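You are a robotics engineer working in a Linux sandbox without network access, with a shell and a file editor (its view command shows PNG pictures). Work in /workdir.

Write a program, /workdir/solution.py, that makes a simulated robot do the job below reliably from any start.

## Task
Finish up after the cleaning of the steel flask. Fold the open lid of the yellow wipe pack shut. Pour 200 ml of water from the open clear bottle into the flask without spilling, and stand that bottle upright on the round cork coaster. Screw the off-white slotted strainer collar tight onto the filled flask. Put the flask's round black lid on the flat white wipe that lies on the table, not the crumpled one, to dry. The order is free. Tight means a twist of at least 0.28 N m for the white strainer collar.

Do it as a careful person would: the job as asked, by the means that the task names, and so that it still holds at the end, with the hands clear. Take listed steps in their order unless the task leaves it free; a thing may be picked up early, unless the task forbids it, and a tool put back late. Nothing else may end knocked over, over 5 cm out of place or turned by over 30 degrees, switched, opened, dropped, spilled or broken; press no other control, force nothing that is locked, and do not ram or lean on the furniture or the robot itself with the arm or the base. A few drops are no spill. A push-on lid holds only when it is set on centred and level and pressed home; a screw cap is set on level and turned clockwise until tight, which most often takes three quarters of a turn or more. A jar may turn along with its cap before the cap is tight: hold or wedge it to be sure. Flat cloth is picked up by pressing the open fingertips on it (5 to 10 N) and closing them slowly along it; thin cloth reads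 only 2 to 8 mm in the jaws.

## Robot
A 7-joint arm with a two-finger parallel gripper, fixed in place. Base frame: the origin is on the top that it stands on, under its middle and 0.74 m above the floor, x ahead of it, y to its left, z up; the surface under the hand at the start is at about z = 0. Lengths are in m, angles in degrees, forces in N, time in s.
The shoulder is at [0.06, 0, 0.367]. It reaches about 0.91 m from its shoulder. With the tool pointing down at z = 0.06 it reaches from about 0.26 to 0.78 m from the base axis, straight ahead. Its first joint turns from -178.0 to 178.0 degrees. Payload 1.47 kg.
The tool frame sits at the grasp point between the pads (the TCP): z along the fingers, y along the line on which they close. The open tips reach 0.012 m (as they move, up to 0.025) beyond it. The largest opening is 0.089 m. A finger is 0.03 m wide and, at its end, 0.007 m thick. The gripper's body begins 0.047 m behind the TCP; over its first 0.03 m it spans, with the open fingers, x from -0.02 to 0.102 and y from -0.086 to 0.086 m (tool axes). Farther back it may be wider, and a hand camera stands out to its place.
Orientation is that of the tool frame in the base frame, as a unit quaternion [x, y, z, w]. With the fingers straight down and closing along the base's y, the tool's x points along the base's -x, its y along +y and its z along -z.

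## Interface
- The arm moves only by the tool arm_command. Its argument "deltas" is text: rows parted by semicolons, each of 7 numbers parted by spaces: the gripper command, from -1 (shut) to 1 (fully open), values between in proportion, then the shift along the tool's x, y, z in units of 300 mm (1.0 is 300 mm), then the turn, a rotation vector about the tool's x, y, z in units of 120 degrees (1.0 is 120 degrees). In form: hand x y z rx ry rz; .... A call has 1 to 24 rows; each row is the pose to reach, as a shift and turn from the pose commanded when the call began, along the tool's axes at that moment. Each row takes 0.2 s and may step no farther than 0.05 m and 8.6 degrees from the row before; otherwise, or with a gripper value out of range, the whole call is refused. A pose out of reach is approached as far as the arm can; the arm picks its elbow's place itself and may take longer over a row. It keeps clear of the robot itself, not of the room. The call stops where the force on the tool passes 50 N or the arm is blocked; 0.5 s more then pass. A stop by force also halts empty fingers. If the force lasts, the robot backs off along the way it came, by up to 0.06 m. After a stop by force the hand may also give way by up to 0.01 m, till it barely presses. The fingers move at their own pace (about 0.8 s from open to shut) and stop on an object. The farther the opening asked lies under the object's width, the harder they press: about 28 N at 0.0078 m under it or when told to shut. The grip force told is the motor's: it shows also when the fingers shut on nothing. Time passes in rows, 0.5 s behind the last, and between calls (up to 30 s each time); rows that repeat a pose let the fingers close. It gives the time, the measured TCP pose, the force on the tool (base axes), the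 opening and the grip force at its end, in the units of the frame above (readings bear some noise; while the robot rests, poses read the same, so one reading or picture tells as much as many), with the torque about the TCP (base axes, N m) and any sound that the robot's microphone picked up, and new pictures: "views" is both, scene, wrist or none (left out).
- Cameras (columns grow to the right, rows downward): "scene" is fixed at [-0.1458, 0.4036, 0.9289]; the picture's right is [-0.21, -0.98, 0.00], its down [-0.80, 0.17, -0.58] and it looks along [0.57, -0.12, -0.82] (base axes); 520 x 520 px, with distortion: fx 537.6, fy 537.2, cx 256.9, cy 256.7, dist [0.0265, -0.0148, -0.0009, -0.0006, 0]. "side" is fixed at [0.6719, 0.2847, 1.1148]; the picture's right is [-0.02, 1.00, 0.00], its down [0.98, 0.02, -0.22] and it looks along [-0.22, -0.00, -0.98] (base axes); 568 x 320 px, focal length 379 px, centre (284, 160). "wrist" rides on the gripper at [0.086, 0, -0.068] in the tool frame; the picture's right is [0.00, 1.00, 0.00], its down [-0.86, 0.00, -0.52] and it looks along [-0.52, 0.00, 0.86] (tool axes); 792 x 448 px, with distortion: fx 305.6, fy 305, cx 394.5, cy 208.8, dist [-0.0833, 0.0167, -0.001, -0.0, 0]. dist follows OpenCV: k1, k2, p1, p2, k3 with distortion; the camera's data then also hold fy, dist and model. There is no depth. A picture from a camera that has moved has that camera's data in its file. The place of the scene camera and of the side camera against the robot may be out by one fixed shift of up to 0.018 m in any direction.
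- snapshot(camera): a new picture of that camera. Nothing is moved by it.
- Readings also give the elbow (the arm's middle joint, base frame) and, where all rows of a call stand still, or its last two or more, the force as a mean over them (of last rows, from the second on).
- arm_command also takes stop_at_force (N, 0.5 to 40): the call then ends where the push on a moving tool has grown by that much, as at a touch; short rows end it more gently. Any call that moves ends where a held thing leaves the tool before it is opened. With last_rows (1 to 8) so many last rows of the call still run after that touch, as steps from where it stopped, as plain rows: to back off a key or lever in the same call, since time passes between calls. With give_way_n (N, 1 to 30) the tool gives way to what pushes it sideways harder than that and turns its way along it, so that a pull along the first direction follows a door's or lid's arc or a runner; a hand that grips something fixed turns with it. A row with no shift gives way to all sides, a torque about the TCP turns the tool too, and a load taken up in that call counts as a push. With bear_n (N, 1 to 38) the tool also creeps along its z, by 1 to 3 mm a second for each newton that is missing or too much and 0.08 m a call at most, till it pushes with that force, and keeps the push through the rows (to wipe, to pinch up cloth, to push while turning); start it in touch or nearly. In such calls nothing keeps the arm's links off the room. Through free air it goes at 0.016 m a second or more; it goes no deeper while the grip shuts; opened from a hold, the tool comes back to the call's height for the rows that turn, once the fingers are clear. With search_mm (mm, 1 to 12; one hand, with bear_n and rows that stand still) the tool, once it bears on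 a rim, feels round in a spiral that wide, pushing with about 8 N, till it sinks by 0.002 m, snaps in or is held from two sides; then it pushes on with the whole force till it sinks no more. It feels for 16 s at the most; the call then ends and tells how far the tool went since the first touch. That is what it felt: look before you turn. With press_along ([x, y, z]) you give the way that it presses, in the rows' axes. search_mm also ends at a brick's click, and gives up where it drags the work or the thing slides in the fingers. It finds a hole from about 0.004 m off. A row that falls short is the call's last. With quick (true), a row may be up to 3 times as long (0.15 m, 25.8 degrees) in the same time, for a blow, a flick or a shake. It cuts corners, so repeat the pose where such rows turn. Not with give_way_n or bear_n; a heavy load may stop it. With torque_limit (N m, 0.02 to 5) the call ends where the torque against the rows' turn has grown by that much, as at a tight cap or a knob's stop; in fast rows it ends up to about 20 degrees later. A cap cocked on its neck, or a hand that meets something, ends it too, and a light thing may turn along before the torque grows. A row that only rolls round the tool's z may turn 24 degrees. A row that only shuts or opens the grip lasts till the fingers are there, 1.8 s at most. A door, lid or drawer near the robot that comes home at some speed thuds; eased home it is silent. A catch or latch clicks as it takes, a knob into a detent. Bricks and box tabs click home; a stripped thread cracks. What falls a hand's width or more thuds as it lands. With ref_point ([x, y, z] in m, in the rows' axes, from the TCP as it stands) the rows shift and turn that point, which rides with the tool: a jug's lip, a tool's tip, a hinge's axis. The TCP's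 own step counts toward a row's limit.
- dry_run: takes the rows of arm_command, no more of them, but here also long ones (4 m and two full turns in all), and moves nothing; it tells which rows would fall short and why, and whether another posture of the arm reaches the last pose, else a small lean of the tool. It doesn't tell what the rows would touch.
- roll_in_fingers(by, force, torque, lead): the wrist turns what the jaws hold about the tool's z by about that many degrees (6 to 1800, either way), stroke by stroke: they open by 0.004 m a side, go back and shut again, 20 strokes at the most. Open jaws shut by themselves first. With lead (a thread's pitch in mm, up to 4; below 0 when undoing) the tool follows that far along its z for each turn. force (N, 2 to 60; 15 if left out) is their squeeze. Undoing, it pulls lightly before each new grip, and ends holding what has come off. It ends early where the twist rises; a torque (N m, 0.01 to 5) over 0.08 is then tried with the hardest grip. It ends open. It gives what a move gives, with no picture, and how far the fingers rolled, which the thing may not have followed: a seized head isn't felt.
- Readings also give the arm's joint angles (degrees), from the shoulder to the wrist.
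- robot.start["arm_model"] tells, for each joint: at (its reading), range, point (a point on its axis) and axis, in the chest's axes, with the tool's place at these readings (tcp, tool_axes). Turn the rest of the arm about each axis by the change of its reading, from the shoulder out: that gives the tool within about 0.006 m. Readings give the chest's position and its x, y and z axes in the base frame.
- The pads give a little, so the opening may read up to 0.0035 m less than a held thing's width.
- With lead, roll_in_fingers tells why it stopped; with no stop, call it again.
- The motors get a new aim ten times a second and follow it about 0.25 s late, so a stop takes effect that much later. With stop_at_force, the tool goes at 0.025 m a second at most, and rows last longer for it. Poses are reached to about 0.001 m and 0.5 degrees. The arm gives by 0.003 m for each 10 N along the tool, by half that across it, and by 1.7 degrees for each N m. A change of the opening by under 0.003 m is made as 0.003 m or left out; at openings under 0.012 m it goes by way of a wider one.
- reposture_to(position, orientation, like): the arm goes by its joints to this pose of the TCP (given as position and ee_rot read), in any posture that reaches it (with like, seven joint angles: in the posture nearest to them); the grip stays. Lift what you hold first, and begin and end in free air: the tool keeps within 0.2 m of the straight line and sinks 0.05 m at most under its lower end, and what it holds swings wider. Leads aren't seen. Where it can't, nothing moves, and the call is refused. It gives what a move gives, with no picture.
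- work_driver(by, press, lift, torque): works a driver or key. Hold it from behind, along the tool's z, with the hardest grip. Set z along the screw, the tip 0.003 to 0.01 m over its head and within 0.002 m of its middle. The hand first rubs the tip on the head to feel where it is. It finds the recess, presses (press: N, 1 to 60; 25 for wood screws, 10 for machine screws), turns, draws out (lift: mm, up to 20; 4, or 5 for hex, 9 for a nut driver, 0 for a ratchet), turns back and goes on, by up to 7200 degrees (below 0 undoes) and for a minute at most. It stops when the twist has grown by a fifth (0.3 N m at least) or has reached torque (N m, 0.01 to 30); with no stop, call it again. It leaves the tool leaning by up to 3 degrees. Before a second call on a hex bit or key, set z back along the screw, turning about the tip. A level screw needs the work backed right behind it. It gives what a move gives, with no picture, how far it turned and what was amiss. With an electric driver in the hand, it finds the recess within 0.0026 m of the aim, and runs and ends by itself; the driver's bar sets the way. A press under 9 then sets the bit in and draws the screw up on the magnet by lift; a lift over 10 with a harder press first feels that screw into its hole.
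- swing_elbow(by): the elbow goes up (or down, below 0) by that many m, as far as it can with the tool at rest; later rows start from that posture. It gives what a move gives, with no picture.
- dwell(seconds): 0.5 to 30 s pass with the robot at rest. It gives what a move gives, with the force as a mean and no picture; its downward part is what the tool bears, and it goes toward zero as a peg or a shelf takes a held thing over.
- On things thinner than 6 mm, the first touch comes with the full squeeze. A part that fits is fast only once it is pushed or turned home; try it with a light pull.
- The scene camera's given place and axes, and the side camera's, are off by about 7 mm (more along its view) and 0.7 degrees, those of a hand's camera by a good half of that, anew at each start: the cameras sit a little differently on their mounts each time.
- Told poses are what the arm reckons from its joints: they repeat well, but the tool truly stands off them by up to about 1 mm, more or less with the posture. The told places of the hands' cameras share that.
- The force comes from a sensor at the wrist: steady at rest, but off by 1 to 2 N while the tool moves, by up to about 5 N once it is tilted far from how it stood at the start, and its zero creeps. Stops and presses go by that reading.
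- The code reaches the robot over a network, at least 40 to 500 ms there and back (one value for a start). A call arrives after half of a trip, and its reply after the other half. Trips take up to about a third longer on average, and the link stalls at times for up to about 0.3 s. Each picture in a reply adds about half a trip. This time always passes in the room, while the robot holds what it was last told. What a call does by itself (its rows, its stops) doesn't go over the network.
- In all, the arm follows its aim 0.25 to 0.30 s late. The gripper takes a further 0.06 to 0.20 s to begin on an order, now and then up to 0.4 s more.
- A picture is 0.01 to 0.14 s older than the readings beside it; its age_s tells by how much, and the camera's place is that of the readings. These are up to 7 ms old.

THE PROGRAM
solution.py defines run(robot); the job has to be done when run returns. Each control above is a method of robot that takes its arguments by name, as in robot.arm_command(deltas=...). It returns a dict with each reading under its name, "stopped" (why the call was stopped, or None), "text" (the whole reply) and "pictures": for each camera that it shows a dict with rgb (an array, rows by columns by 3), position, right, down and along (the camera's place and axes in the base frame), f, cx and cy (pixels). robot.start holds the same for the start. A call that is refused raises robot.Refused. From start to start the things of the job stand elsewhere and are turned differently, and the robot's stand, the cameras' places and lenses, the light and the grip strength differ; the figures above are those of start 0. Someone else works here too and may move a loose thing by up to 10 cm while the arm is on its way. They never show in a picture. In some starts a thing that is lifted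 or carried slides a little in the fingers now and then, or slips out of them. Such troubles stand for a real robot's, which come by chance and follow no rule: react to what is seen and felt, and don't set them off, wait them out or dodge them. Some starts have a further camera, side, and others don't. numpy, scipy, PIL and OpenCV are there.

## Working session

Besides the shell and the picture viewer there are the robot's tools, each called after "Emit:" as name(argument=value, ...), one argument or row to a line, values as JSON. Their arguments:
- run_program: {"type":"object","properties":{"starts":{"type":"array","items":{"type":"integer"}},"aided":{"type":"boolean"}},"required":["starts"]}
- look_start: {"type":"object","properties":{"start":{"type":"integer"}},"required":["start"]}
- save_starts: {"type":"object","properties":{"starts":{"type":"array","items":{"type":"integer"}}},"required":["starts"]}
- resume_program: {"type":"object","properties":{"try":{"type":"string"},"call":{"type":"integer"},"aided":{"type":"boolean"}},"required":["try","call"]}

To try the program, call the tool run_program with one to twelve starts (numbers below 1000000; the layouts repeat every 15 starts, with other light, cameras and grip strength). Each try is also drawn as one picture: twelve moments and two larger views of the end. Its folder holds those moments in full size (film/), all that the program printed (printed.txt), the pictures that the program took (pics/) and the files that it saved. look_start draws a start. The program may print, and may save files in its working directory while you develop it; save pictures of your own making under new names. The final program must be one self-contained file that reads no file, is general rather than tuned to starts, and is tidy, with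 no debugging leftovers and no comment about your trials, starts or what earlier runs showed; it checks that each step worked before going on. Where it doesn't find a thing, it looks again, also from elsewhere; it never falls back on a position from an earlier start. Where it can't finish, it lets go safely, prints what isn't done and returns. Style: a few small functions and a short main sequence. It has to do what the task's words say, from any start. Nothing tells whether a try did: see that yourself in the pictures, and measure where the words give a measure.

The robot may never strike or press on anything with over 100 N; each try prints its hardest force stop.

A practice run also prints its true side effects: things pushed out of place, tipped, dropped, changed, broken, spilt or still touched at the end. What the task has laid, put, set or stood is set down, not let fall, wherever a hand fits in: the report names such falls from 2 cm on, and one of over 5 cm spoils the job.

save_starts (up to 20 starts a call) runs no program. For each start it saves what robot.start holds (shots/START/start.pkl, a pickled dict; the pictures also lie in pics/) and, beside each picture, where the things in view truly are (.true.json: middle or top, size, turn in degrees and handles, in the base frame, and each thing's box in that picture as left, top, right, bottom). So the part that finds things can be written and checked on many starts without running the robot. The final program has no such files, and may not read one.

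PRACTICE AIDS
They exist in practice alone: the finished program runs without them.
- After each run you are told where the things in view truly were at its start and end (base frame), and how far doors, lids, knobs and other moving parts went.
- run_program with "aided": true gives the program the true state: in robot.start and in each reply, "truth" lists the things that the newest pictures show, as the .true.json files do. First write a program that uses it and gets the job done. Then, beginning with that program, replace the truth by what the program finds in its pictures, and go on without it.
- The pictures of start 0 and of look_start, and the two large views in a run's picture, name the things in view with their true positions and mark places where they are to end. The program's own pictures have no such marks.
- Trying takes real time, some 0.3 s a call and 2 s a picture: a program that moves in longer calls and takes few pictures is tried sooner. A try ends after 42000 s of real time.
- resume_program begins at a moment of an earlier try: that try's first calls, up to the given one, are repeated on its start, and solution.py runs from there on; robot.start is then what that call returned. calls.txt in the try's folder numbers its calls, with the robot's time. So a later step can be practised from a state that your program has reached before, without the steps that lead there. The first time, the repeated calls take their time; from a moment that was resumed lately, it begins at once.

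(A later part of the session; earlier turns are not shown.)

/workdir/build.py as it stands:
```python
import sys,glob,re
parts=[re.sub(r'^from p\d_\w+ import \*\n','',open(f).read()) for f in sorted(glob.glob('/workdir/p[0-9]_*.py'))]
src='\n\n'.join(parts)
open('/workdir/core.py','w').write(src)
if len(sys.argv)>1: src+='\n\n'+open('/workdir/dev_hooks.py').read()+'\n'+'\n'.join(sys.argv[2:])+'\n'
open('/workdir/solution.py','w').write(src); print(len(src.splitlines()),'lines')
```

Emit:
run_program(
  starts=[119,120,121,122,123,124,126,127,128,129,130,131],
)

```text
start 119: the program ran to its end; ended at 1038 s after 649 calls; force stops 0; side effects: none; picture: runs/035_start119/film.png
truly, at the start (base frame, m): wipe pack lid middle [0.606, 0.454, 0.075], turned to 115.0 degrees (shut 0.0, open 150.0); water bottle middle [0.686, 0.075, 0.09], turned -45.0 degrees; steel flask middle [0.597, 0.165, 0.107], turned 104.0 degrees; coaster middle [0.159, 0.368, 0.003], turned 16.0 degrees; black flask lid middle [0.721, 0.246, 0.013], turned 44.0 degrees; folded wipe middle [0.805, 0.12, 0.001], its own corners [[0.804, 0.029, 0.0], [0.713, 0.166, 0.0], [0.769, 0.192, 0.0], [0.805, 0.036, 0.001]], 63% lying open
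truly, at the end (base frame, m): wipe pack lid middle [0.644, 0.438, 0.05], turned to -0.0 degrees (shut 0.0, open 150.0); water bottle middle [0.159, 0.368, 0.096], turned -57.0 degrees; steel flask middle [0.595, 0.163, 0.107], turned 101.0 degrees; coaster middle [0.159, 0.368, 0.003], turned 16.0 degrees; black flask lid middle [0.799, 0.119, 0.013], turned 120.0 degrees; folded wipe middle [0.803, 0.118, 0.0], its own corners [[0.8, 0.027, 0.0], [0.712, 0.166, 0.0], [0.769, 0.191, 0.0], [0.801, 0.034, 0.001]], 63% lying open; blue bottle cap middle [0.463, 0.087, 0.159], turned 135.0 degrees; white strainer collar middle [0.595, 0.163, 0.214], turned -13.0 degrees; frosted bottle middle [0.463, 0.087, 0.082], turned 135.0 degrees; white bottle cap middle [0.445, -0.05, 0.009], turned 135.0 degrees; new toothpick middle [0.33, -0.072, 0.002], turned 155.0 degrees; new toothpick middle [0.327, -0.076, 0.002], turned 156.0 degrees; new toothpick middle [0.326, -0.082, 0.002], turned 155.0 degrees; new toothpick middle [0.323, -0.086, 0.002], turned 154.0 degrees; toothpick tray middle [0.322, -0.088, 0.005], turned 155.0 degrees; new toothpick middle [0.32, -0.09, 0.002], turned 156.0 degrees
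truly, parts that move: wipe pack lid turns from 0 (shut) to 150 (open) degrees: 115 at the start, -0 to 115 on the way, -0 at the end; flat remote power key slides from 0 (shut) to 1 (open) mm: -0 at the start, -0 to -0 on the way, -0 at the end; flat remote number six key slides from 0 (shut) to 1 (open) mm: -0 at the start, -0 to -0 on the way, -0 at the end; flat remote number nine key slides from 0 (shut) to 1 (open) mm: -0 at the start, -0 to -0 on the way, -0 at the end; flat remote brighter key slides from 0 (shut) to 1 (open) mm: -0 at the start, -0 to -0 on the way, -0 at the end; flat remote number three key slides from 0 (shut) to 1 (open) mm: -0 at the start, -0 to -0 on the way, -0 at the end
poured 192 of 318
twist 0.37
The flask got 192 ml and its collar 0.37 N m.

start 120: the program ran to its end; ended at 1130 s after 656 calls; force stops 0; side effects: none; picture: runs/035_start120/film.png
truly, at the start (base frame, m): wipe pack lid middle [0.571, 0.49, 0.075], turned to 115.0 degrees (shut 0.0, open 150.0); water bottle middle [0.62, 0.131, 0.09], turned 135.0 degrees; steel flask middle [0.519, 0.188, 0.107], turned -4.0 degrees; coaster middle [0.198, 0.331, 0.003], turned 127.0 degrees; black flask lid middle [0.686, 0.304, 0.013], turned 135.0 degrees; folded wipe middle [0.769, 0.155, 0.001], its own corners [[0.769, 0.065, 0.0], [0.677, 0.202, 0.0], [0.734, 0.228, 0.0], [0.77, 0.072, 0.001]], 63% lying open; blue bottle cap middle [0.428, 0.123, 0.159], turned 135.0 degrees
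truly, at the end (base frame, m): wipe pack lid middle [0.608, 0.474, 0.05], turned to -0.0 degrees (shut 0.0, open 150.0); water bottle middle [0.2, 0.33, 0.096], turned -128.0 degrees; steel flask middle [0.519, 0.187, 0.107], turned -11.0 degrees; coaster middle [0.198, 0.331, 0.003], turned 127.0 degrees; black flask lid middle [0.764, 0.152, 0.013], turned 104.0 degrees; folded wipe middle [0.77, 0.156, 0.0], its own corners [[0.77, 0.065, 0.0], [0.678, 0.202, 0.0], [0.734, 0.228, 0.0], [0.771, 0.072, 0.001]], 63% lying open; blue bottle cap middle [0.428, 0.123, 0.159], turned 135.0 degrees; white strainer collar middle [0.519, 0.187, 0.214], turned -66.0 degrees; frosted bottle middle [0.428, 0.123, 0.082], turned 135.0 degrees; white bottle cap middle [0.41, -0.014, 0.009], turned 135.0 degrees; new toothpick middle [0.294, -0.036, 0.002], turned 155.0 degrees; new toothpick middle [0.291, -0.041, 0.002], turned 156.0 degrees; new toothpick middle [0.291, -0.046, 0.002], turned 155.0 degrees; new toothpick middle [0.287, -0.051, 0.002], turned 154.0 degrees; toothpick tray middle [0.286, -0.053, 0.005], turned 155.0 degrees; new toothpick middle [0.284, -0.055, 0.002], turned 156.0 degrees
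truly, parts that move: wipe pack lid turns from 0 (shut) to 150 (open) degrees: 115 at the start, -0 to 115 on the way, -0 at the end; flat remote number three key slides from 0 (shut) to 1 (open) mm: -0 at the start, -0 to -0 on the way, -0 at the end; flat remote number six key slides from 0 (shut) to 1 (open) mm: -0 at the start, -0 to -0 on the way, -0 at the end; flat remote number nine key slides from 0 (shut) to 1 (open) mm: -0 at the start, -0 to -0 on the way, -0 at the end; flat remote brighter key slides from 0 (shut) to 1 (open) mm: -0 at the start, -0 to -0 on the way, -0 at the end; flat remote channel up key slides from 0 (shut) to 1 (open) mm: -0 at the start, -0 to -0 on the way, -0 at the end; flat remote power key slides from 0 (shut) to 1 (open) mm: -0 at the start, -0 to -0 on the way, -0 at the end; flat remote channel down key slides from 0 (shut) to 1 (open) mm: -0 at the start, -0 to -0 on the way, -0 at the end
poured 214 of 309
twist 0.37
The flask got 214 ml and its collar 0.37 N m.

start 121: the program ran to its end; ended at 1032 s after 660 calls; force stops 0; side effects: none; picture: runs/035_start121/film.png
truly, at the start (base frame, m): wipe pack lid middle [0.693, 0.1, 0.345], turned to 115.0 degrees (shut 0.0, open 150.0); water bottle middle [0.353, 0.308, 0.36], turned 17.0 degrees; steel flask middle [0.504, 0.287, 0.377], turned 118.0 degrees; coaster middle [0.656, 0.474, 0.273], turned 71.0 degrees; black flask lid middle [0.465, 0.18, 0.283], turned -158.0 degrees; folded wipe middle [0.316, 0.196, 0.271], its own corners [[0.252, 0.261, 0.27], [0.414, 0.228, 0.27], [0.392, 0.17, 0.27], [0.256, 0.255, 0.271]], 63% lying open
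truly, at the end (base frame, m): wipe pack lid middle [0.656, 0.085, 0.32], turned to -0.0 degrees (shut 0.0, open 150.0); water bottle middle [0.654, 0.473, 0.366], turned 152.0 degrees; steel flask middle [0.502, 0.286, 0.377], turned 113.0 degrees; coaster middle [0.656, 0.474, 0.273], turned 71.0 degrees; black flask lid middle [0.317, 0.201, 0.283], turned -68.0 degrees; folded wipe middle [0.314, 0.197, 0.27], its own corners [[0.247, 0.258, 0.27], [0.41, 0.233, 0.27], [0.392, 0.174, 0.27], [0.252, 0.252, 0.271]], 63% lying open; white strainer collar middle [0.502, 0.286, 0.484], turned -128.0 degrees; used toothpick middle [0.398, 0.097, 0.271], turned -24.0 degrees; crumpled wipe middle [0.452, 0.041, 0.278], its own corners [[0.386, 0.018, 0.275], [0.471, -0.01, 0.28], [0.53, 0.063, 0.279], [0.369, 0.056, 0.273]], 51% lying open; blue bottle cap middle [0.534, 0.461, 0.429], turned 0.0 degrees; fresh wipe middle [0.653, 0.084, 0.294], its own corners [[0.599, 0.138, 0.293], [0.652, 0.008, 0.293], [0.687, 0.022, 0.294], [0.634, 0.152, 0.294]], 43% lying open; wet wipe pack middle [0.656, 0.085, 0.296], turned -68.0 degrees
truly, parts that move: wipe pack lid turns from 0 (shut) to 150 (open) degrees: 115 at the start, -0 to 115 on the way, -0 at the end; flat remote power key slides from 0 (shut) to 1 (open) mm: -0 at the start, -0 to -0 on the way, -0 at the end; flat remote number three key slides from 0 (shut) to 1 (open) mm: -0 at the start, -0 to -0 on the way, -0 at the end; flat remote number six key slides from 0 (shut) to 1 (open) mm: -0 at the start, -0 to -0 on the way, -0 at the end; flat remote number nine key slides from 0 (shut) to 1 (open) mm: -0 at the start, -0 to -0 on the way, -0 at the end; flat remote brighter key slides from 0 (shut) to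 1 (open) mm: -0 at the start, -0 to -0 on the way, -0 at the end; flat remote channel up key slides from 0 (shut) to 1 (open) mm: -0 at the start, -0 to -0 on the way, -0 at the end; flat remote number two key slides from 0 (shut) to 1 (open) mm: -0 at the start, -0 to -0 on the way, -0 at the end
poured 205 of 386
twist 0.34
The flask got 205 ml and its collar 0.34 N m.

start 122: the program ran to its end; ended at 962 s after 655 calls; force stops 0; side effects: none; picture: runs/035_start122/film.png
truly, at the start (base frame, m): wipe pack lid middle [0.561, -0.419, 0.345], turned to 115.0 degrees (shut 0.0, open 150.0); water bottle middle [0.537, -0.075, 0.36], turned 134.0 degrees; steel flask middle [0.598, -0.142, 0.377], turned -136.0 degrees; coaster middle [0.94, -0.048, 0.273], turned 169.0 degrees; black flask lid middle [0.458, -0.211, 0.283], turned -110.0 degrees; folded wipe middle [0.362, -0.085, 0.271], its own corners [[0.362, 0.006, 0.27], [0.454, -0.131, 0.27], [0.398, -0.157, 0.27], [0.361, -0.001, 0.271]], 63% lying open; battery cover middle [0.459, 0.125, 0.303], turned -30.0 degrees; flat remote control middle [0.454, 0.114, 0.277], turned -37.0 degrees; rounded remote control middle [0.5, 0.101, 0.295], turned -30.0 degrees
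truly, at the end (base frame, m): wipe pack lid middle [0.523, -0.403, 0.32], turned to -0.0 degrees (shut 0.0, open 150.0); water bottle middle [0.94, -0.048, 0.366], turned -178.0 degrees; steel flask middle [0.599, -0.143, 0.377], turned -144.0 degrees; coaster middle [0.94, -0.048, 0.273], turned 169.0 degrees; black flask lid middle [0.366, -0.082, 0.283], turned -23.0 degrees; folded wipe middle [0.362, -0.085, 0.27], its own corners [[0.361, 0.006, 0.27], [0.455, -0.129, 0.27], [0.399, -0.157, 0.27], [0.36, -0.001, 0.271]], 63% lying open; white strainer collar middle [0.599, -0.143, 0.484], turned 31.0 degrees; blue bottle cap middle [0.704, -0.052, 0.429], turned -45.0 degrees; used toothpick middle [0.351, -0.212, 0.271], turned -69.0 degrees; crumpled wipe middle [0.349, -0.291, 0.278], its own corners [[0.286, -0.26, 0.275], [0.326, -0.34, 0.28], [0.419, -0.33, 0.279], [0.301, -0.221, 0.273]], 51% lying open
truly, parts that move: wipe pack lid turns from 0 (shut) to 150 (open) degrees: 115 at the start, -0 to 115 on the way, -0 at the end; flat remote brighter key slides from 0 (shut) to 1 (open) mm: -0 at the start, -0 to -0 on the way, -0 at the end; flat remote number nine key slides from 0 (shut) to 1 (open) mm: -0 at the start, -0 to -0 on the way, -0 at the end; flat remote number six key slides from 0 (shut) to 1 (open) mm: -0 at the start, -0 to -0 on the way, -0 at the end; flat remote number three key slides from 0 (shut) to 1 (open) mm: -0 at the start, -0 to -0 on the way, -0 at the end; flat remote channel up key slides from 0 (shut) to 1 (open) mm: -0 at the start, -0 to -0 on the way, -0 at the end; flat remote power key slides from 0 (shut) to 1 (open) mm: -0 at the start, -0 to -0 on the way, -0 at the end; flat remote channel down key slides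 from 0 (shut) to 1 (open) mm: -0 at the start, -0 to -0 on the way, -0 at the end
poured 214 of 298
twist 0.36
The flask got 214 ml and its collar 0.36 N m.

start 123: the program ran to its end; ended at 1000 s after 660 calls; force stops 0; side effects: none; picture: runs/035_start123/film.png
truly, at the start (base frame, m): wipe pack lid middle [0.571, 0.49, 0.075], turned to 115.0 degrees (shut 0.0, open 150.0); water bottle middle [0.62, 0.131, 0.09], turned 135.0 degrees; steel flask middle [0.602, 0.243, 0.107], turned -31.0 degrees; coaster middle [0.217, 0.469, 0.003], turned -40.0 degrees; black flask lid middle [0.692, 0.319, 0.013], turned 15.0 degrees; folded wipe middle [0.769, 0.155, 0.001], its own corners [[0.769, 0.065, 0.0], [0.677, 0.202, 0.0], [0.734, 0.228, 0.0], [0.77, 0.072, 0.001]], 63% lying open; blue bottle cap middle [0.428, 0.123, 0.159], turned 135.0 degrees; frosted bottle middle [0.428, 0.123, 0.082], turned 135.0 degrees
truly, at the end (base frame, m): wipe pack lid middle [0.608, 0.474, 0.05], turned to -0.0 degrees (shut 0.0, open 150.0); water bottle middle [0.218, 0.468, 0.096], turned -177.0 degrees; steel flask middle [0.601, 0.242, 0.107], turned -37.0 degrees; coaster middle [0.217, 0.469, 0.003], turned -40.0 degrees; black flask lid middle [0.754, 0.152, 0.013], turned 67.0 degrees; folded wipe middle [0.769, 0.157, 0.0], its own corners [[0.772, 0.066, 0.0], [0.676, 0.2, 0.0], [0.732, 0.228, 0.0], [0.772, 0.073, 0.001]], 63% lying open; blue bottle cap middle [0.428, 0.123, 0.159], turned 135.0 degrees; white strainer collar middle [0.601, 0.242, 0.214], turned -67.0 degrees; frosted bottle middle [0.428, 0.123, 0.082], turned 135.0 degrees; white bottle cap middle [0.41, -0.014, 0.009], turned 135.0 degrees; new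 toothpick middle [0.294, -0.036, 0.002], turned 155.0 degrees; new toothpick middle [0.291, -0.041, 0.002], turned 156.0 degrees
truly, parts that move: wipe pack lid turns from 0 (shut) to 150 (open) degrees: 115 at the start, -0 to 115 on the way, -0 at the end; flat remote number three key slides from 0 (shut) to 1 (open) mm: -0 at the start, -0 to -0 on the way, -0 at the end; flat remote number six key slides from 0 (shut) to 1 (open) mm: -0 at the start, -0 to -0 on the way, -0 at the end; flat remote power key slides from 0 (shut) to 1 (open) mm: -0 at the start, -0 to -0 on the way, -0 at the end; flat remote brighter key slides from 0 (shut) to 1 (open) mm: -0 at the start, -0 to -0 on the way, -0 at the end; flat remote number nine key slides from 0 (shut) to 1 (open) mm: -0 at the start, -0 to -0 on the way, -0 at the end; flat remote number two key slides from 0 (shut) to 1 (open) mm: -0 at the start, -0 to -0 on the way, -0 at the end
poured 208 of 376
twist 0.38
The flask got 208 ml and its collar 0.38 N m.

start 124: the program ran to its end; ended at 1240 s after 756 calls; force stops 0; side effects: none; picture: runs/035_start124/film.png
truly, at the start (base frame, m): wipe pack lid middle [0.535, 0.454, 0.075], turned to 115.0 degrees (shut 0.0, open 150.0); water bottle middle [0.526, 0.081, 0.09], turned -140.0 degrees; steel flask middle [0.505, 0.184, 0.107], turned -40.0 degrees; coaster middle [0.087, 0.414, 0.003], turned 46.0 degrees; black flask lid middle [0.591, 0.236, 0.013], turned -152.0 degrees; folded wipe middle [0.734, 0.12, 0.001], its own corners [[0.734, 0.029, 0.0], [0.642, 0.166, 0.0], [0.698, 0.192, 0.0], [0.735, 0.037, 0.001]], 63% lying open
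truly, at the end (base frame, m): wipe pack lid middle [0.573, 0.439, 0.05], turned to -0.0 degrees (shut 0.0, open 150.0); water bottle middle [0.087, 0.412, 0.096], turned -25.0 degrees; steel flask middle [0.503, 0.184, 0.107], turned -43.0 degrees; coaster middle [0.087, 0.414, 0.003], turned 46.0 degrees; black flask lid middle [0.73, 0.118, 0.013], turned -122.0 degrees; folded wipe middle [0.734, 0.12, 0.0], its own corners [[0.735, 0.029, 0.0], [0.642, 0.166, 0.0], [0.699, 0.192, 0.0], [0.735, 0.036, 0.001]], 63% lying open; blue bottle cap middle [0.392, 0.087, 0.159], turned 135.0 degrees; white strainer collar middle [0.503, 0.184, 0.214], turned -40.0 degrees; frosted bottle middle [0.392, 0.087, 0.082], turned 135.0 degrees; white bottle cap middle [0.375, -0.049, 0.009], turned 135.0 degrees; new toothpick middle [0.259, -0.072, 0.002], turned 155.0 degrees; new toothpick middle [0.256, -0.076, 0.002], turned 156.0 degrees; new toothpick middle [0.255, -0.082, 0.002], turned 155.0 degrees; steel cup middle [0.327, 0.359, 0.026], turned 135.0 degrees; new toothpick middle [0.252, -0.086, 0.002], turned 154.0 degrees
truly, parts that move: wipe pack lid turns from 0 (shut) to 150 (open) degrees: 115 at the start, -0 to 115 on the way, -0 at the end; flat remote power key slides from 0 (shut) to 1 (open) mm: -0 at the start, -0 to -0 on the way, -0 at the end; flat remote number three key slides from 0 (shut) to 1 (open) mm: -0 at the start, -0 to -0 on the way, -0 at the end; flat remote number nine key slides from 0 (shut) to 1 (open) mm: -0 at the start, -0 to -0 on the way, -0 at the end; flat remote brighter key slides from 0 (shut) to 1 (open) mm: -0 at the start, -0 to -0 on the way, -0 at the end; flat remote number six key slides from 0 (shut) to 1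 (open) mm: -0 at the start, -0 to -0 on the way, -0 at the end; flat remote number two key slides from 0 (shut) to 1 (open) mm: -0 at the start, -0 to -0 on the way, -0 at the end
poured 201 of 318
Trouble (stand the bottle on the coaster): the thing slipped out of the fingers
Trouble (put the black lid on the flat wipe): the lid is not where it was
twist 0.37
The flask got 201 ml and its collar 0.37 N m.

start 126: the program ran to its end; ended at 1268 s after 658 calls; force stops 0; side effects: none; picture: runs/035_start126/film.png
truly, at the start (base frame, m): wipe pack lid middle [0.693, 0.1, 0.345], turned to 115.0 degrees (shut 0.0, open 150.0); water bottle middle [0.434, 0.431, 0.36], turned 163.0 degrees; steel flask middle [0.512, 0.288, 0.377], turned 105.0 degrees; coaster middle [0.737, 0.481, 0.273], turned 69.0 degrees; black flask lid middle [0.489, 0.182, 0.283], turned -105.0 degrees; folded wipe middle [0.316, 0.196, 0.271], its own corners [[0.252, 0.261, 0.27], [0.414, 0.228, 0.27], [0.392, 0.17, 0.27], [0.256, 0.255, 0.271]], 63% lying open; crumpled wipe middle [0.452, 0.041, 0.278], its own corners [[0.386, 0.018, 0.275], [0.471, -0.01, 0.28], [0.53, 0.063, 0.279], [0.369, 0.056, 0.273]], 51% lying open; used toothpick middle [0.398, 0.097, 0.271], turned -24.0 degrees
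truly, at the end (base frame, m): wipe pack lid middle [0.656, 0.085, 0.32], turned to -0.0 degrees (shut 0.0, open 150.0); water bottle middle [0.735, 0.479, 0.366], turned -164.0 degrees; steel flask middle [0.513, 0.288, 0.377], turned 100.0 degrees; coaster middle [0.737, 0.481, 0.273], turned 69.0 degrees; black flask lid middle [0.315, 0.201, 0.283], turned -13.0 degrees; folded wipe middle [0.315, 0.196, 0.27], its own corners [[0.251, 0.26, 0.27], [0.413, 0.229, 0.27], [0.391, 0.17, 0.27], [0.255, 0.254, 0.271]], 63% lying open; white strainer collar middle [0.513, 0.288, 0.484], turned 46.0 degrees; used toothpick middle [0.398, 0.097, 0.271], turned -24.0 degrees; crumpled wipe middle [0.452, 0.041, 0.278], its own corners [[0.386, 0.018, 0.275], [0.471, -0.01, 0.28], [0.53, 0.063, 0.279], [0.369, 0.056, 0.273]], 51% lying open; blue bottle cap middle [0.534, 0.461, 0.429], turned 0.0 degrees; fresh wipe middle [0.653, 0.084, 0.294], its own corners [[0.599, 0.138, 0.293], [0.652, 0.008, 0.293], [0.687, 0.022, 0.294], [0.634, 0.152, 0.294]], 43% lying open; wet wipe pack middle [0.656, 0.085, 0.296], turned -68.0 degrees
truly, parts that move: wipe pack lid turns from 0 (shut) to 150 (open) degrees: 115 at the start, -0 to 115 on the way, -0 at the end; flat remote power key slides from 0 (shut) to 1 (open) mm: -0 at the start, -0 to -0 on the way, -0 at the end; flat remote number three key slides from 0 (shut) to 1 (open) mm: -0 at the start, -0 to -0 on the way, -0 at the end; flat remote number six key slides from 0 (shut) to 1 (open) mm: -0 at the start, -0 to -0 on the way, -0 at the end; flat remote number nine key slides from 0 (shut) to 1 (open) mm: -0 at the start, -0 to -0 on the way, -0 at the end; flat remote brighter key slides from 0 (shut) to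 1 (open) mm: -0 at the start, -0 to -0 on the way, -0 at the end; flat remote channel up key slides from 0 (shut) to 1 (open) mm: -0 at the start, -0 to -0 on the way, -0 at the end; flat remote number two key slides from 0 (shut) to 1 (open) mm: -0 at the start, -0 to -0 on the way, -0 at the end
poured 209 of 382
twist 0.34
The flask got 209 ml and its collar 0.34 N m.

start 127: the program ran to its end; ended at 1143 s after 750 calls; force stops 0; side effects: none; picture: runs/035_start127/film.png
truly, at the start (base frame, m): wipe pack lid middle [0.631, -0.348, 0.345], turned to 115.0 degrees (shut 0.0, open 150.0); water bottle middle [0.582, 0.01, 0.36], turned -45.0 degrees; steel flask middle [0.647, -0.05, 0.377], turned 35.0 degrees; coaster middle [0.903, -0.077, 0.273], turned -84.0 degrees; black flask lid middle [0.506, -0.14, 0.283], turned -131.0 degrees; folded wipe middle [0.433, -0.014, 0.271], its own corners [[0.433, 0.077, 0.27], [0.525, -0.06, 0.27], [0.468, -0.086, 0.27], [0.432, 0.07, 0.271]], 63% lying open; crumpled wipe middle [0.42, -0.22, 0.278], its own corners [[0.357, -0.19, 0.275], [0.396, -0.269, 0.28], [0.49, -0.26, 0.279], [0.371, -0.151, 0.273]], 51% lying open; used toothpick middle [0.421, -0.142, 0.271], turned -69.0 degrees
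truly, at the end (base frame, m): wipe pack lid middle [0.594, -0.332, 0.32], turned to -0.0 degrees (shut 0.0, open 150.0); water bottle middle [0.902, -0.079, 0.366], turned 55.0 degrees; steel flask middle [0.649, -0.051, 0.377], turned 55.0 degrees; coaster middle [0.903, -0.077, 0.273], turned -84.0 degrees; black flask lid middle [0.438, -0.013, 0.283], turned -100.0 degrees; folded wipe middle [0.433, -0.015, 0.271], its own corners [[0.437, 0.076, 0.27], [0.523, -0.065, 0.27], [0.466, -0.089, 0.27], [0.436, 0.068, 0.271]], 63% lying open; white strainer collar middle [0.649, -0.051, 0.484], turned 179.0 degrees; used toothpick middle [0.421, -0.142, 0.271], turned -69.0 degrees; crumpled wipe middle [0.42, -0.22, 0.278], its own corners [[0.357, -0.19, 0.275], [0.396, -0.269, 0.28], [0.49, -0.26, 0.279], [0.371, -0.151, 0.273]], 51% lying open
truly, parts that move: wipe pack lid turns from 0 (shut) to 150 (open) degrees: 115 at the start, -0 to 115 on the way, -0 at the end; flat remote brighter key slides from 0 (shut) to 1 (open) mm: -0 at the start, -0 to -0 on the way, -0 at the end; flat remote number nine key slides from 0 (shut) to 1 (open) mm: -0 at the start, -0 to -0 on the way, -0 at the end; flat remote number six key slides from 0 (shut) to 1 (open) mm: -0 at the start, -0 to -0 on the way, -0 at the end; flat remote number three key slides from 0 (shut) to 1 (open) mm: -0 at the start, -0 to -0 on the way, -0 at the end; flat remote power key slides from 0 (shut) to 1 (open) mm: -0 at the start, -0 to -0 on the way, -0 at the end; flat remote channel up key slides from 0 (shut) to 1 (open) mm: -0 at the start, -0 to -0 on the way, -0 at the end; flat remote channel down key slides from 0 (shut) to 1 (open) mm: -0 at the start, -0 to -0 on the way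, -0 at the end
poured 207 of 315
twist 0.34
The flask got 207 ml and its collar 0.34 N m.

start 128: the program ran to its end; ended at 1172 s after 741 calls; force stops 0; side effects: none; picture: runs/035_start128/film.png
truly, at the start (base frame, m): wipe pack lid middle [0.693, 0.1, 0.345], turned to 115.0 degrees (shut 0.0, open 150.0); water bottle middle [0.435, 0.315, 0.36], turned -179.0 degrees; steel flask middle [0.665, 0.411, 0.377], turned 172.0 degrees; coaster middle [0.808, 0.434, 0.273], turned 77.0 degrees; black flask lid middle [0.506, 0.155, 0.283], turned 94.0 degrees; folded wipe middle [0.316, 0.196, 0.271], its own corners [[0.252, 0.261, 0.27], [0.414, 0.228, 0.27], [0.392, 0.17, 0.27], [0.256, 0.255, 0.271]], 63% lying open; crumpled wipe middle [0.452, 0.041, 0.278], its own corners [[0.386, 0.018, 0.275], [0.471, -0.01, 0.28], [0.53, 0.063, 0.279], [0.369, 0.056, 0.273]], 51% lying open
truly, at the end (base frame, m): wipe pack lid middle [0.655, 0.085, 0.32], turned to -0.0 degrees (shut 0.0, open 150.0); water bottle middle [0.805, 0.433, 0.366], turned -122.0 degrees; steel flask middle [0.666, 0.413, 0.377], turned 147.0 degrees; coaster middle [0.808, 0.434, 0.273], turned 77.0 degrees; black flask lid middle [0.316, 0.201, 0.283], turned 88.0 degrees; folded wipe middle [0.315, 0.197, 0.27], its own corners [[0.248, 0.259, 0.27], [0.411, 0.233, 0.27], [0.392, 0.174, 0.27], [0.253, 0.254, 0.271]], 63% lying open; used toothpick middle [0.398, 0.097, 0.271], turned -24.0 degrees; crumpled wipe middle [0.452, 0.041, 0.278], its own corners [[0.386, 0.018, 0.275], [0.471, -0.01, 0.28], [0.53, 0.063, 0.279], [0.369, 0.056, 0.273]], 51% lying open; white strainer collar middle [0.666, 0.413, 0.484], turned 163.0 degrees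; blue bottle cap middle [0.534, 0.461, 0.429], turned 0.0 degrees; fresh wipe middle [0.652, 0.084, 0.294], its own corners [[0.599, 0.138, 0.293], [0.651, 0.008, 0.293], [0.687, 0.022, 0.294], [0.634, 0.152, 0.294]], 43% lying open; wet wipe pack middle [0.656, 0.085, 0.296], turned -68.0 degrees
truly, parts that move: wipe pack lid turns from 0 (shut) to 150 (open) degrees: 115 at the start, -0 to 115 on the way, -0 at the end; flat remote power key slides from 0 (shut) to 1 (open) mm: -0 at the start, -0 to -0 on the way, -0 at the end; flat remote number three key slides from 0 (shut) to 1 (open) mm: -0 at the start, -0 to -0 on the way, -0 at the end; flat remote number six key slides from 0 (shut) to 1 (open) mm: -0 at the start, -0 to -0 on the way, -0 at the end; flat remote number nine key slides from 0 (shut) to 1 (open) mm: -0 at the start, -0 to -0 on the way, -0 at the end; flat remote brighter key slides from 0 (shut) to 1 (open) mm: -0 at the start, -0 to -0 on the way, -0 at the end; flat remote channel up key slides from 0 (shut) to 1 (open) mm: -0 at the start, -0 to -0 on the way, -0 at the end; flat remote number two key slides from 0 (shut) to 1 (open) mm: -0 at the start, -0 to -0 on the way, -0 at the end
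poured 198 of 369
twist 0.36
The flask got 198 ml and its collar 0.36 N m.

start 129: the program ran to its end; ended at 996 s after 637 calls; force stops 0; side effects: none; picture: runs/035_start129/film.png
truly, at the start (base frame, m): wipe pack lid middle [0.49, -0.561, 0.345], turned to 115.0 degrees (shut 0.0, open 150.0); water bottle middle [0.441, -0.202, 0.36], turned -45.0 degrees; steel flask middle [0.533, -0.262, 0.377], turned -158.0 degrees; coaster middle [0.888, -0.235, 0.273], turned -49.0 degrees; black flask lid middle [0.396, -0.337, 0.283], turned -94.0 degrees; folded wipe middle [0.291, -0.226, 0.271], its own corners [[0.292, -0.135, 0.27], [0.383, -0.272, 0.27], [0.327, -0.298, 0.27], [0.291, -0.143, 0.271]], 63% lying open; battery cover middle [0.388, -0.017, 0.303], turned -30.0 degrees; flat remote channel up key middle [0.339, -0.013, 0.284], slid to -0.0 (shut 0.0, open 0.001); flat remote channel down key middle [0.33, -0.005, 0.284], slid to -0.0 (shut 0.0, open 0.001); flat remote mute key middle [0.348, -0.001, 0.284], slid to -0.0 (shut 0.0, open 0.001); flat remote back key middle [0.338, 0.006, 0.284], slid to -0.0 (shut 0.0, open 0.001); rounded remote control middle [0.429, -0.041, 0.295], turned -30.0 degrees; flat remote volume down key middle [0.347, 0.018, 0.284], slid to -0.0 (shut 0.0, open 0.001); flat remote control middle [0.383, -0.028, 0.277], turned -37.0 degrees; blue bottle cap middle [0.633, -0.193, 0.429], turned -45.0 degrees
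truly, at the end (base frame, m): wipe pack lid middle [0.452, -0.545, 0.32], turned to -0.0 degrees (shut 0.0, open 150.0); water bottle middle [0.888, -0.233, 0.366], turned -11.0 degrees; steel flask middle [0.534, -0.261, 0.377], turned -162.0 degrees; coaster middle [0.888, -0.235, 0.273], turned -49.0 degrees; black flask lid middle [0.295, -0.224, 0.283], turned 67.0 degrees; folded wipe middle [0.292, -0.226, 0.27], its own corners [[0.292, -0.135, 0.27], [0.383, -0.273, 0.27], [0.326, -0.299, 0.27], [0.292, -0.143, 0.271]], 63% lying open; white strainer collar middle [0.534, -0.261, 0.484], turned 75.0 degrees; blue bottle cap middle [0.633, -0.193, 0.429], turned -45.0 degrees; used toothpick middle [0.28, -0.354, 0.271], turned -69.0 degrees; crumpled wipe middle [0.278, -0.432, 0.278], its own corners [[0.215, -0.402, 0.275], [0.255, -0.481, 0.28], [0.348, -0.472, 0.279], [0.23, -0.363, 0.273]], 51% lying open; frosted bottle middle [0.633, -0.193, 0.352], turned -45.0 degrees; battery cover middle [0.388, -0.017, 0.303], turned -30.0 degrees; rounded remote control middle [0.429, -0.041, 0.295], turned -30.0 degrees
truly, parts that move: wipe pack lid turns from 0 (shut) to 150 (open) degrees: 115 at the start, -0 to 115 on the way, -0 at the end; flat remote channel up key slides from 0 (shut) to 1 (open) mm: -0 at the start, -0 to -0 on the way, -0 at the end; flat remote channel down key slides from 0 (shut) to 1 (open) mm: -0 at the start, -0 to -0 on the way, -0 at the end; flat remote mute key slides from 0 (shut) to 1 (open) mm: -0 at the start, -0 to -0 on the way, -0 at the end; flat remote back key slides from 0 (shut) to 1 (open) mm: -0 at the start, -0 to -0 on the way, -0 at the end; flat remote volume down key slides from 0 (shut) to 1 (open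) mm: -0 at the start, -0 to -0 on the way, -0 at the end; flat remote power key slides from 0 (shut) to 1 (open) mm: -0 at the start, -0 to -0 on the way, -0 at the end; flat remote number three key slides from 0 (shut) to 1 (open) mm: -0 at the start, -0 to -0 on the way, -0 at the end
poured 191 of 314
twist 0.34
The flask got 191 ml and its collar 0.34 N m.

start 130: the program ran to its end; ended at 1163 s after 642 calls; force stops 0; side effects: none; picture: runs/035_start130/film.png
truly, at the start (base frame, m): wipe pack lid middle [0.693, 0.1, 0.345], turned to 115.0 degrees (shut 0.0, open 150.0); water bottle middle [0.404, 0.319, 0.36], turned 0.0 degrees; steel flask middle [0.506, 0.341, 0.377], turned 168.0 degrees; coaster middle [0.73, 0.444, 0.273], turned 147.0 degrees; black flask lid middle [0.48, 0.15, 0.283], turned 0.0 degrees; folded wipe middle [0.316, 0.196, 0.271], its own corners [[0.252, 0.261, 0.27], [0.414, 0.228, 0.27], [0.392, 0.17, 0.27], [0.256, 0.255, 0.271]], 63% lying open; crumpled wipe middle [0.452, 0.041, 0.278], its own corners [[0.386, 0.018, 0.275], [0.471, -0.01, 0.28], [0.53, 0.063, 0.279], [0.369, 0.056, 0.273]], 51% lying open
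truly, at the end (base frame, m): wipe pack lid middle [0.655, 0.085, 0.32], turned to -0.0 degrees (shut 0.0, open 150.0); water bottle middle [0.73, 0.444, 0.366], turned 92.0 degrees; steel flask middle [0.505, 0.341, 0.377], turned 161.0 degrees; coaster middle [0.73, 0.444, 0.273], turned 147.0 degrees; black flask lid middle [0.317, 0.201, 0.283], turned 39.0 degrees; folded wipe middle [0.316, 0.196, 0.27], its own corners [[0.252, 0.261, 0.27], [0.414, 0.229, 0.27], [0.392, 0.17, 0.27], [0.257, 0.255, 0.271]], 63% lying open; white strainer collar middle [0.505, 0.341, 0.484], turned 94.0 degrees; used toothpick middle [0.398, 0.097, 0.271], turned -24.0 degrees; crumpled wipe middle [0.452, 0.041, 0.278], its own corners [[0.386, 0.018, 0.275], [0.471, -0.01, 0.28], [0.53, 0.063, 0.279], [0.369, 0.056, 0.273]], 51% lying open; blue bottle cap middle [0.534, 0.461, 0.429], turned 0.0 degrees; fresh wipe middle [0.653, 0.084, 0.294], its own corners [[0.599, 0.138, 0.293], [0.651, 0.008, 0.293], [0.687, 0.022, 0.294], [0.634, 0.152, 0.294]], 43% lying open; wet wipe pack middle [0.656, 0.085, 0.296], turned -68.0 degrees
truly, parts that move: wipe pack lid turns from 0 (shut) to 150 (open) degrees: 115 at the start, -0 to 115 on the way, -0 at the end; flat remote power key slides from 0 (shut) to 1 (open) mm: -0 at the start, -0 to -0 on the way, -0 at the end; flat remote number three key slides from 0 (shut) to 1 (open) mm: -0 at the start, -0 to -0 on the way, -0 at the end; flat remote number six key slides from 0 (shut) to 1 (open) mm: -0 at the start, -0 to -0 on the way, -0 at the end; flat remote number nine key slides from 0 (shut) to 1 (open) mm: -0 at the start, -0 to -0 on the way, -0 at the end; flat remote brighter key slides from 0 (shut) to 1 (open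) mm: -0 at the start, -0 to -0 on the way, -0 at the end
poured 203 of 294
twist 0.36
The flask got 203 ml and its collar 0.36 N m.

start 131: the program ran to its end; ended at 1203 s after 653 calls; force stops 0; side effects: none; picture: runs/035_start131/film.png
truly, at the start (base frame, m): wipe pack lid middle [0.571, 0.419, 0.075], turned to 115.0 degrees (shut 0.0, open 150.0); water bottle middle [0.504, -0.012, 0.09], turned 137.0 degrees; steel flask middle [0.556, 0.165, 0.107], turned -161.0 degrees; coaster middle [0.145, 0.342, 0.003], turned -129.0 degrees; black flask lid middle [0.67, 0.235, 0.013], turned -75.0 degrees; folded wipe middle [0.769, 0.085, 0.001], its own corners [[0.769, -0.006, 0.0], [0.677, 0.131, 0.0], [0.734, 0.157, 0.0], [0.77, 0.001, 0.001]], 63% lying open; blue bottle cap middle [0.428, 0.052, 0.159], turned 135.0 degrees
truly, at the end (base frame, m): wipe pack lid middle [0.608, 0.403, 0.05], turned to -0.0 degrees (shut 0.0, open 150.0); water bottle middle [0.147, 0.342, 0.096], turned -162.0 degrees; steel flask middle [0.556, 0.164, 0.107], turned -165.0 degrees; coaster middle [0.145, 0.342, 0.003], turned -129.0 degrees; black flask lid middle [0.762, 0.083, 0.013], turned -103.0 degrees; folded wipe middle [0.769, 0.085, 0.0], its own corners [[0.769, -0.006, 0.0], [0.678, 0.132, 0.0], [0.734, 0.158, 0.0], [0.77, 0.001, 0.001]], 63% lying open; blue bottle cap middle [0.428, 0.052, 0.159], turned 135.0 degrees; white strainer collar middle [0.556, 0.164, 0.214], turned -1.0 degrees; frosted bottle middle [0.428, 0.052, 0.082], turned 135.0 degrees; white bottle cap middle [0.41, -0.085, 0.009], turned 135.0 degrees; new toothpick middle [0.294, -0.107, 0.002], turned 155.0 degrees; new toothpick middle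 [0.291, -0.111, 0.002], turned 156.0 degrees; new toothpick middle [0.291, -0.117, 0.002], turned 155.0 degrees; new toothpick middle [0.287, -0.121, 0.002], turned 154.0 degrees; toothpick tray middle [0.286, -0.124, 0.005], turned 155.0 degrees; new toothpick middle [0.284, -0.126, 0.002], turned 156.0 degrees
truly, parts that move: wipe pack lid turns from 0 (shut) to 150 (open) degrees: 115 at the start, -0 to 115 on the way, -0 at the end; flat remote power key slides from 0 (shut) to 1 (open) mm: -0 at the start, -0 to -0 on the way, -0 at the end; flat remote number three key slides from 0 (shut) to 1 (open) mm: -0 at the start, -0 to -0 on the way, -0 at the end; flat remote number six key slides from 0 (shut) to 1 (open) mm: -0 at the start, -0 to -0 on the way, -0 at the end; flat remote number nine key slides from 0 (shut) to 1 (open) mm: -0 at the start, -0 to -0 on the way, -0 at the end; flat remote brighter key slides from 0 (shut) to 1 (open) mm: -0 at the start, -0 to -0 on the way, -0 at the end; flat remote channel up key slides from 0 (shut) to 1 (open) mm: -0 at the start, -0 to -0 on the way, -0 at the end; flat remote channel down key slides from 0 (shut) to 1 (open) mm: -0 at the start, -0 to -0 on the way, -0 at the end
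poured 209 of 290
twist 0.40
The flask got 209 ml and its collar 0.40 N m.
```

```bash
cd /workdir
for d in runs/035_*; do echo -n "$d "; grep -E "press 40" $d/log.txt | python3 -c "
import sys,re,numpy as np
rows=[]
for l in sys.stdin:
    m=re.search(r'press (\S+) (\S+) j7 (\S+) \[(.*?)\] F \[(.*?)\] T \[(.*?)\] tilt \[(.*?)\]',l)
    if m: rows.append([float(m[1]),float(m[2]),float(m[3]),*map(float,m[4].split(',')),*map(float,m[5].split()),*map(float,m[6].split()),*map(float,m[7].split())])
r=np.array(rows); a=r[r[:,1]>0]; f=np.hypot(a[:,6],a[:,7])
print('turns',len(a),'settles',len(r)-len(a),'F med %.1f max %.1f'%(np.median(f),f.max()),'wander %.1f'%(1e3*np.ptp(a[:,3:5],axis=0).max()),'tilt %.1f'%np.hypot(r[:,12],r[:,13]).max(),'Fz max %.0f'%r[:,8].max(),'run T %.2f'%np.median(a[:,11]),'last',a[a[:,11]>.15,11])
"; done; grep -H -E "SHORT|TROUBLE" runs/035_*/log.txt | cut -c1-300; grep -E "STEP|took|WIDTH|TROUBLE|seen|reply|plan" runs/035_start124/log.txt | sed -n '8,32p' | cut -c1-330
```

```text
runs/035_start119 turns 46 settles 11 F med 1.4 max 3.7 wander 2.1 tilt 0.3 Fz max 42 run T 0.06 last [0.33 0.41 0.38]
runs/035_start120 turns 47 settles 18 F med 1.2 max 3.8 wander 2.6 tilt 0.3 Fz max 42 run T 0.06 last [0.23 0.35 0.38 0.37]
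runs/035_start121 turns 46 settles 25 F med 1.6 max 4.1 wander 2.7 tilt 0.3 Fz max 41 run T 0.06 last [0.29 0.32 0.41]
runs/035_start122 turns 47 settles 20 F med 1.4 max 5.1 wander 2.7 tilt 0.3 Fz max 41 run T 0.06 last [0.29 0.36 0.36 0.37]
runs/035_start123 turns 47 settles 25 F med 1.4 max 3.6 wander 2.3 tilt 0.3 Fz max 42 run T 0.06 last [0.23 0.35 0.41 0.39]
runs/035_start124 turns 46 settles 26 F med 1.3 max 2.8 wander 3.4 tilt 0.3 Fz max 42 run T 0.06 last [0.34 0.41 0.36]
runs/035_start126 turns 46 settles 29 F med 1.7 max 4.1 wander 3.0 tilt 0.3 Fz max 41 run T 0.06 last [0.27 0.38 0.37]
runs/035_start127 turns 46 settles 26 F med 1.8 max 4.3 wander 3.8 tilt 0.3 Fz max 41 run T 0.06 last [0.31 0.36 0.36]
runs/035_start128 turns 46 settles 27 F med 1.4 max 3.8 wander 1.5 tilt 0.3 Fz max 41 run T 0.06 last [0.3  0.4  0.37]
runs/035_start129 turns 46 settles 18 F med 1.6 max 4.2 wander 2.5 tilt 0.3 Fz max 41 run T 0.05 last [0.26 0.38 0.38]
runs/035_start130 turns 47 settles 13 F med 1.4 max 3.9 wander 1.4 tilt 0.3 Fz max 41 run T 0.06 last [0.28 0.38 0.34 0.36]
runs/035_start131 turns 46 settles 20 F med 1.3 max 3.7 wander 2.1 tilt 0.3 Fz max 43 run T 0.07 last [0.34 0.41 0.44]
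runs/035_start124/log.txt:  609 #381 TROUBLE the thing slipped out of the fingers ['bottle_to_coaster:1290', 'carry:1162', 'go:1481', 'go:409']
runs/035_start124/log.txt:  762 #471 TROUBLE the lid is not where it was ['lid_to_wipe:1294', 'carry:1160', 'reach_for:1109', 'confirm:1452', 'confirm:1090']
  217 #141 STEP pour 200 ml into the flask
  239 #142 plan n 347 cost 5.4 pitch 22  q [ -26.    3.   -9.  146.   74.   99. -150.] real 371
  341 #224   took bottle w 0.0644 ff 27.5
  415 #254   WIDTH 0.0644 -> 0.0635
  558 #366 seen {'bottle': [0.5276, 0.0865], 'capped bottle': [0.3919, 0.0869], 'coaster': [0.0862, 0.4132], 'collar': [0.431, 0.2338], 'cup': [0.3266, 0.3599], 'flask': [0.5049, 0.184], 'lid': [0.5921, 0.236], 'pack': [0.5738, 0.4368], 'wipe': [0.7298, 0.1168]} flap 0 views [342, 346, 351, 357, 362, 366] real 4709
  558 #366 STEP stand the bottle on the coaster
  584 #370 plan n 255 cost 3.8 pitch 90 h 0.06 q [ 12.  -4.   1. 116.  -1.  68. 118.] real 4772
  595 #377   took bottle w 0.0348 ff 27.6
  609 #381   reply None stopped in row 7: the held thing left the tool; the commanded pose is now the measured one F [ 1.  -0.7 -0.1] w 0.0 
  609 #381   WIDTH 0.0351 -> 0.0
  609 #381 TROUBLE the thing slipped out of the fingers ['bottle_to_coaster:1290', 'carry:1162', 'go:1481', 'go:409']
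  651 #413 seen {'bottle': [0.2614, 0.1258], 'capped bottle': [0.3919, 0.0869], 'coaster': [0.0859, 0.4133], 'collar': [0.4309, 0.2336], 'cup': [0.3266, 0.3598], 'flask': [0.5049, 0.184], 'lid': [0.5921, 0.2359], 'pack': [0.5738, 0.4368], 'wipe': [0.7293, 0.1171]} flap 0 views [390, 394, 399, 404, 409, 413] real 4935
  651 #413 STEP stand the bottle on the coaster
  668 #416 plan n 190 cost 3.3 pitch 20 h 0.04 q [   3.    0.  -21.  157. -115.  -75.   22.] real 4975
  679 #423   took bottle w 0.0635 ff 27.6
  744 #466 seen {'bottle': [0.0851, 0.4136], 'capped bottle': [0.3919, 0.0868], 'coaster': [0.0867, 0.4124], 'collar': [0.4311, 0.2331], 'cup': [0.3258, 0.3592], 'flask': [0.5052, 0.1839], 'lid': [0.5921, 0.2359], 'pack': [0.5741, 0.4366], 'wipe': [0.7297, 0.117]} flap 0 views [440, 444, 451, 457, 462, 466] real 5139
  744 #466 STEP put the black lid on the flat wipe
  756 #467 plan n 457 cost 2.9 pitch 82 h 0.02 q [   1.    7.    9.  103.   14.   96. -151.] real 5165
  762 #471 TROUBLE the lid is not where it was ['lid_to_wipe:1294', 'carry:1160', 'reach_for:1109', 'confirm:1452', 'confirm:1090']
  816 #508 seen {'bottle': [0.0849, 0.4135], 'capped bottle': [0.3917, 0.0867], 'coaster': [0.0868, 0.4127], 'collar': [0.4313, 0.2331], 'cup': [0.3263, 0.3593], 'flask': [0.5051, 0.1838], 'lid': [0.6475, 0.2764], 'pack': [0.574, 0.4367], 'wipe': [0.7297, 0.1171]} flap 0 views [483, 487, 494, 499, 504, 508] real 5283
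  816 #508 STEP put the black lid on the flat wipe
  831 #511 plan n 467 cost 1.3 pitch 90 h 0.02 q [21. 35. -0. 69. -1. 73. 22.] real 5314
  842 #518   took lid w 0.0716 ff 27.9
  902 #559 seen {'bottle': [0.0852, 0.4136], 'capped bottle': [0.3918, 0.0866], 'coaster': [0.0867, 0.4124], 'collar': [0.4313, 0.233], 'cup': [0.3266, 0.3598], 'flask': [0.5053, 0.1837], 'lid': [0.7307, 0.1214], 'pack': [0.5741, 0.4366], 'wipe': [0.7297, 0.1171]} flap 0 views [534, 538, 545, 550, 555, 559] real 5469
  902 #559 STEP set the collar on the flask
```

```bash
cd /workdir && for d in runs/035_*; do echo -n "$d "; grep -hE "WEIGHT|pour end|TIP" $d/log.txt | sed -E 's/^ *[0-9]+ #[0-9]+ +//; s/ T \[.*//' | tr '\n' '|'; echo; done; for d in runs/035_start{119,121,127}; do sed -n '/STEP fold/,/ seen /p' $d/log.txt | grep -E "press|reply|touch" | cut -c1-150; done
```

```text
runs/035_start119 WEIGHT 318.2|TIP from 318.2 to 114.2 tilt 93.21 twist 75|pour end: tilt by hold 92.79|WEIGHT 126.5|
runs/035_start120 WEIGHT 309.5|TIP from 309.5 to 105.5 tilt 93.89 twist 76|pour end: tilt by hold 94.27|WEIGHT 95.4|
runs/035_start121 WEIGHT 386.2|TIP from 386.2 to 182.2 tilt 88.36 twist -75|pour end: tilt by hold 88.54|WEIGHT 181.0|
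runs/035_start122 WEIGHT 298.1|TIP from 298.1 to 94.1 tilt 94.90 twist -77|pour end: tilt by hold 95.34|WEIGHT 84.0|
runs/035_start123 WEIGHT 375.9|TIP from 375.9 to 171.9 tilt 89.00 twist 75|pour end: tilt by hold 89.18|WEIGHT 168.0|
runs/035_start124 WEIGHT 318.2|TIP from 318.2 to 114.2 tilt 93.21 twist 75|pour end: tilt by hold 93.09|WEIGHT 117.4|
runs/035_start126 WEIGHT 382.2|TIP from 382.2 to 178.2 tilt 88.61 twist 75|pour end: tilt by hold 88.63|WEIGHT 173.4|
runs/035_start127 WEIGHT 315.0|TIP from 315.0 to 111.0 tilt 93.47 twist -74|pour end: tilt by hold 93.40|WEIGHT 107.6|
runs/035_start128 WEIGHT 368.6|TIP from 368.6 to 164.6 tilt 89.46 twist -74|pour end: tilt by hold 89.23|WEIGHT 170.9|
runs/035_start129 WEIGHT 313.7|TIP from 313.7 to 109.7 tilt 93.56 twist 74|pour end: tilt by hold 93.37|WEIGHT 122.6|
runs/035_start130 WEIGHT 293.8|TIP from 293.8 to 89.8 tilt 95.29 twist -74|pour end: tilt by hold 95.18|WEIGHT 91.2|
runs/035_start131 WEIGHT 290.1|TIP from 290.1 to 86.1 tilt 95.62 twist 75|pour end: tilt by hold 95.89|WEIGHT 81.5|
  163 #103   touch True dz -4.6 z 0.0797 F [-0.2 -0.2  1. ]
  164 #104    press 8 0 j7 22 [0.6602, 0.431, 0.0791] F [0.4 0.5 5.7] T [-0.04  0.1   0.02] tilt [4.5 1.2] 
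  166 #105    press 12 0 j7 22 [0.6603, 0.431, 0.0786] F [-0.1 -0.  11.6] T [-0.09  0.17 -0.01] tilt [4.2 1.1] 
  168 #106    press 16 0 j7 22 [0.6603, 0.4309, 0.0783] F [ 1.5  1.3 14.9] T [-0.02  0.16  0.01] tilt [4.3 1.2] 
  170 #107   reply click None F [ 2.92  1.83 16.58] w 0.0 
  170 #107    press 20 0 j7 22 [0.6603, 0.4308, 0.0769] F [ 2.9  1.9 16.3] T [-0.02  0.14  0.01] tilt [4.6 1.2] 
  171 #108    press 0.0 0 j7 22 [0.6598, 0.4306, 0.0771] F [0.8 0.2 7. ] T [-0.04  0.07  0.02] tilt [4.4 0.7] 
  173 #109    press 0.0 0 j7 22 [0.6598, 0.4307, 0.0772] F [0.3 0.2 1.1] T [0.01 0.05 0.02] tilt [4.3 0.7] 
  155 #98   touch True dz -0.3 z 0.3524 F [-0.8 -0.2  1.2]
  157 #99    press 8 0 j7 -2 [0.6273, 0.0747, 0.3518] F [0.3 0.2 5.5] T [0.04 0.01 0.  ] tilt [19.1  3.2] 
  158 #100    press 12 0 j7 -2 [0.6271, 0.0748, 0.3511] F [-0.7 -0.4 10.9] T [ 0.01  0.07 -0.01] tilt [19.3  3.1] 
  160 #101   reply click None F [ 1.35  0.17 13.31] w 0.0 
  160 #101    press 16 0 j7 -2 [0.627, 0.0748, 0.3483] F [ 1.2  0.2 12.8] T [ 0.02 -0.01  0.  ] tilt [18.9  3. ] 
  162 #102    press 0.0 0 j7 -2 [0.6262, 0.0746, 0.3481] F [-0.3  0.1  2.4] T [ 0.    0.03 -0.01] tilt [18.7  3. ] 
  150 #96   touch True dz -0.5 z 0.3528 F [-0.9  0.4  1.5]
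  152 #97    press 8 0 j7 16 [0.5693, -0.3178, 0.3516] F [ 0.  -0.3  5.8] T [-0.02  0.01 -0.02] tilt [ 15.2 -14.2] 
  153 #98   reply click None F [ 0.56 -0.96  9.09] w 0.0 
  153 #98    press 12 0 j7 16 [0.5692, -0.3179, 0.3487] F [ 0.9 -1.1  8.6] T [ 0.   -0.01 -0.01] tilt [ 14.9 -14. ] 
  155 #99    press 0.0 0 j7 16 [0.569, -0.3177, 0.3489] F [-0.1  0.   1.1] T [-0.03 -0.02  0.  ] tilt [ 14.9 -14. ] 
```

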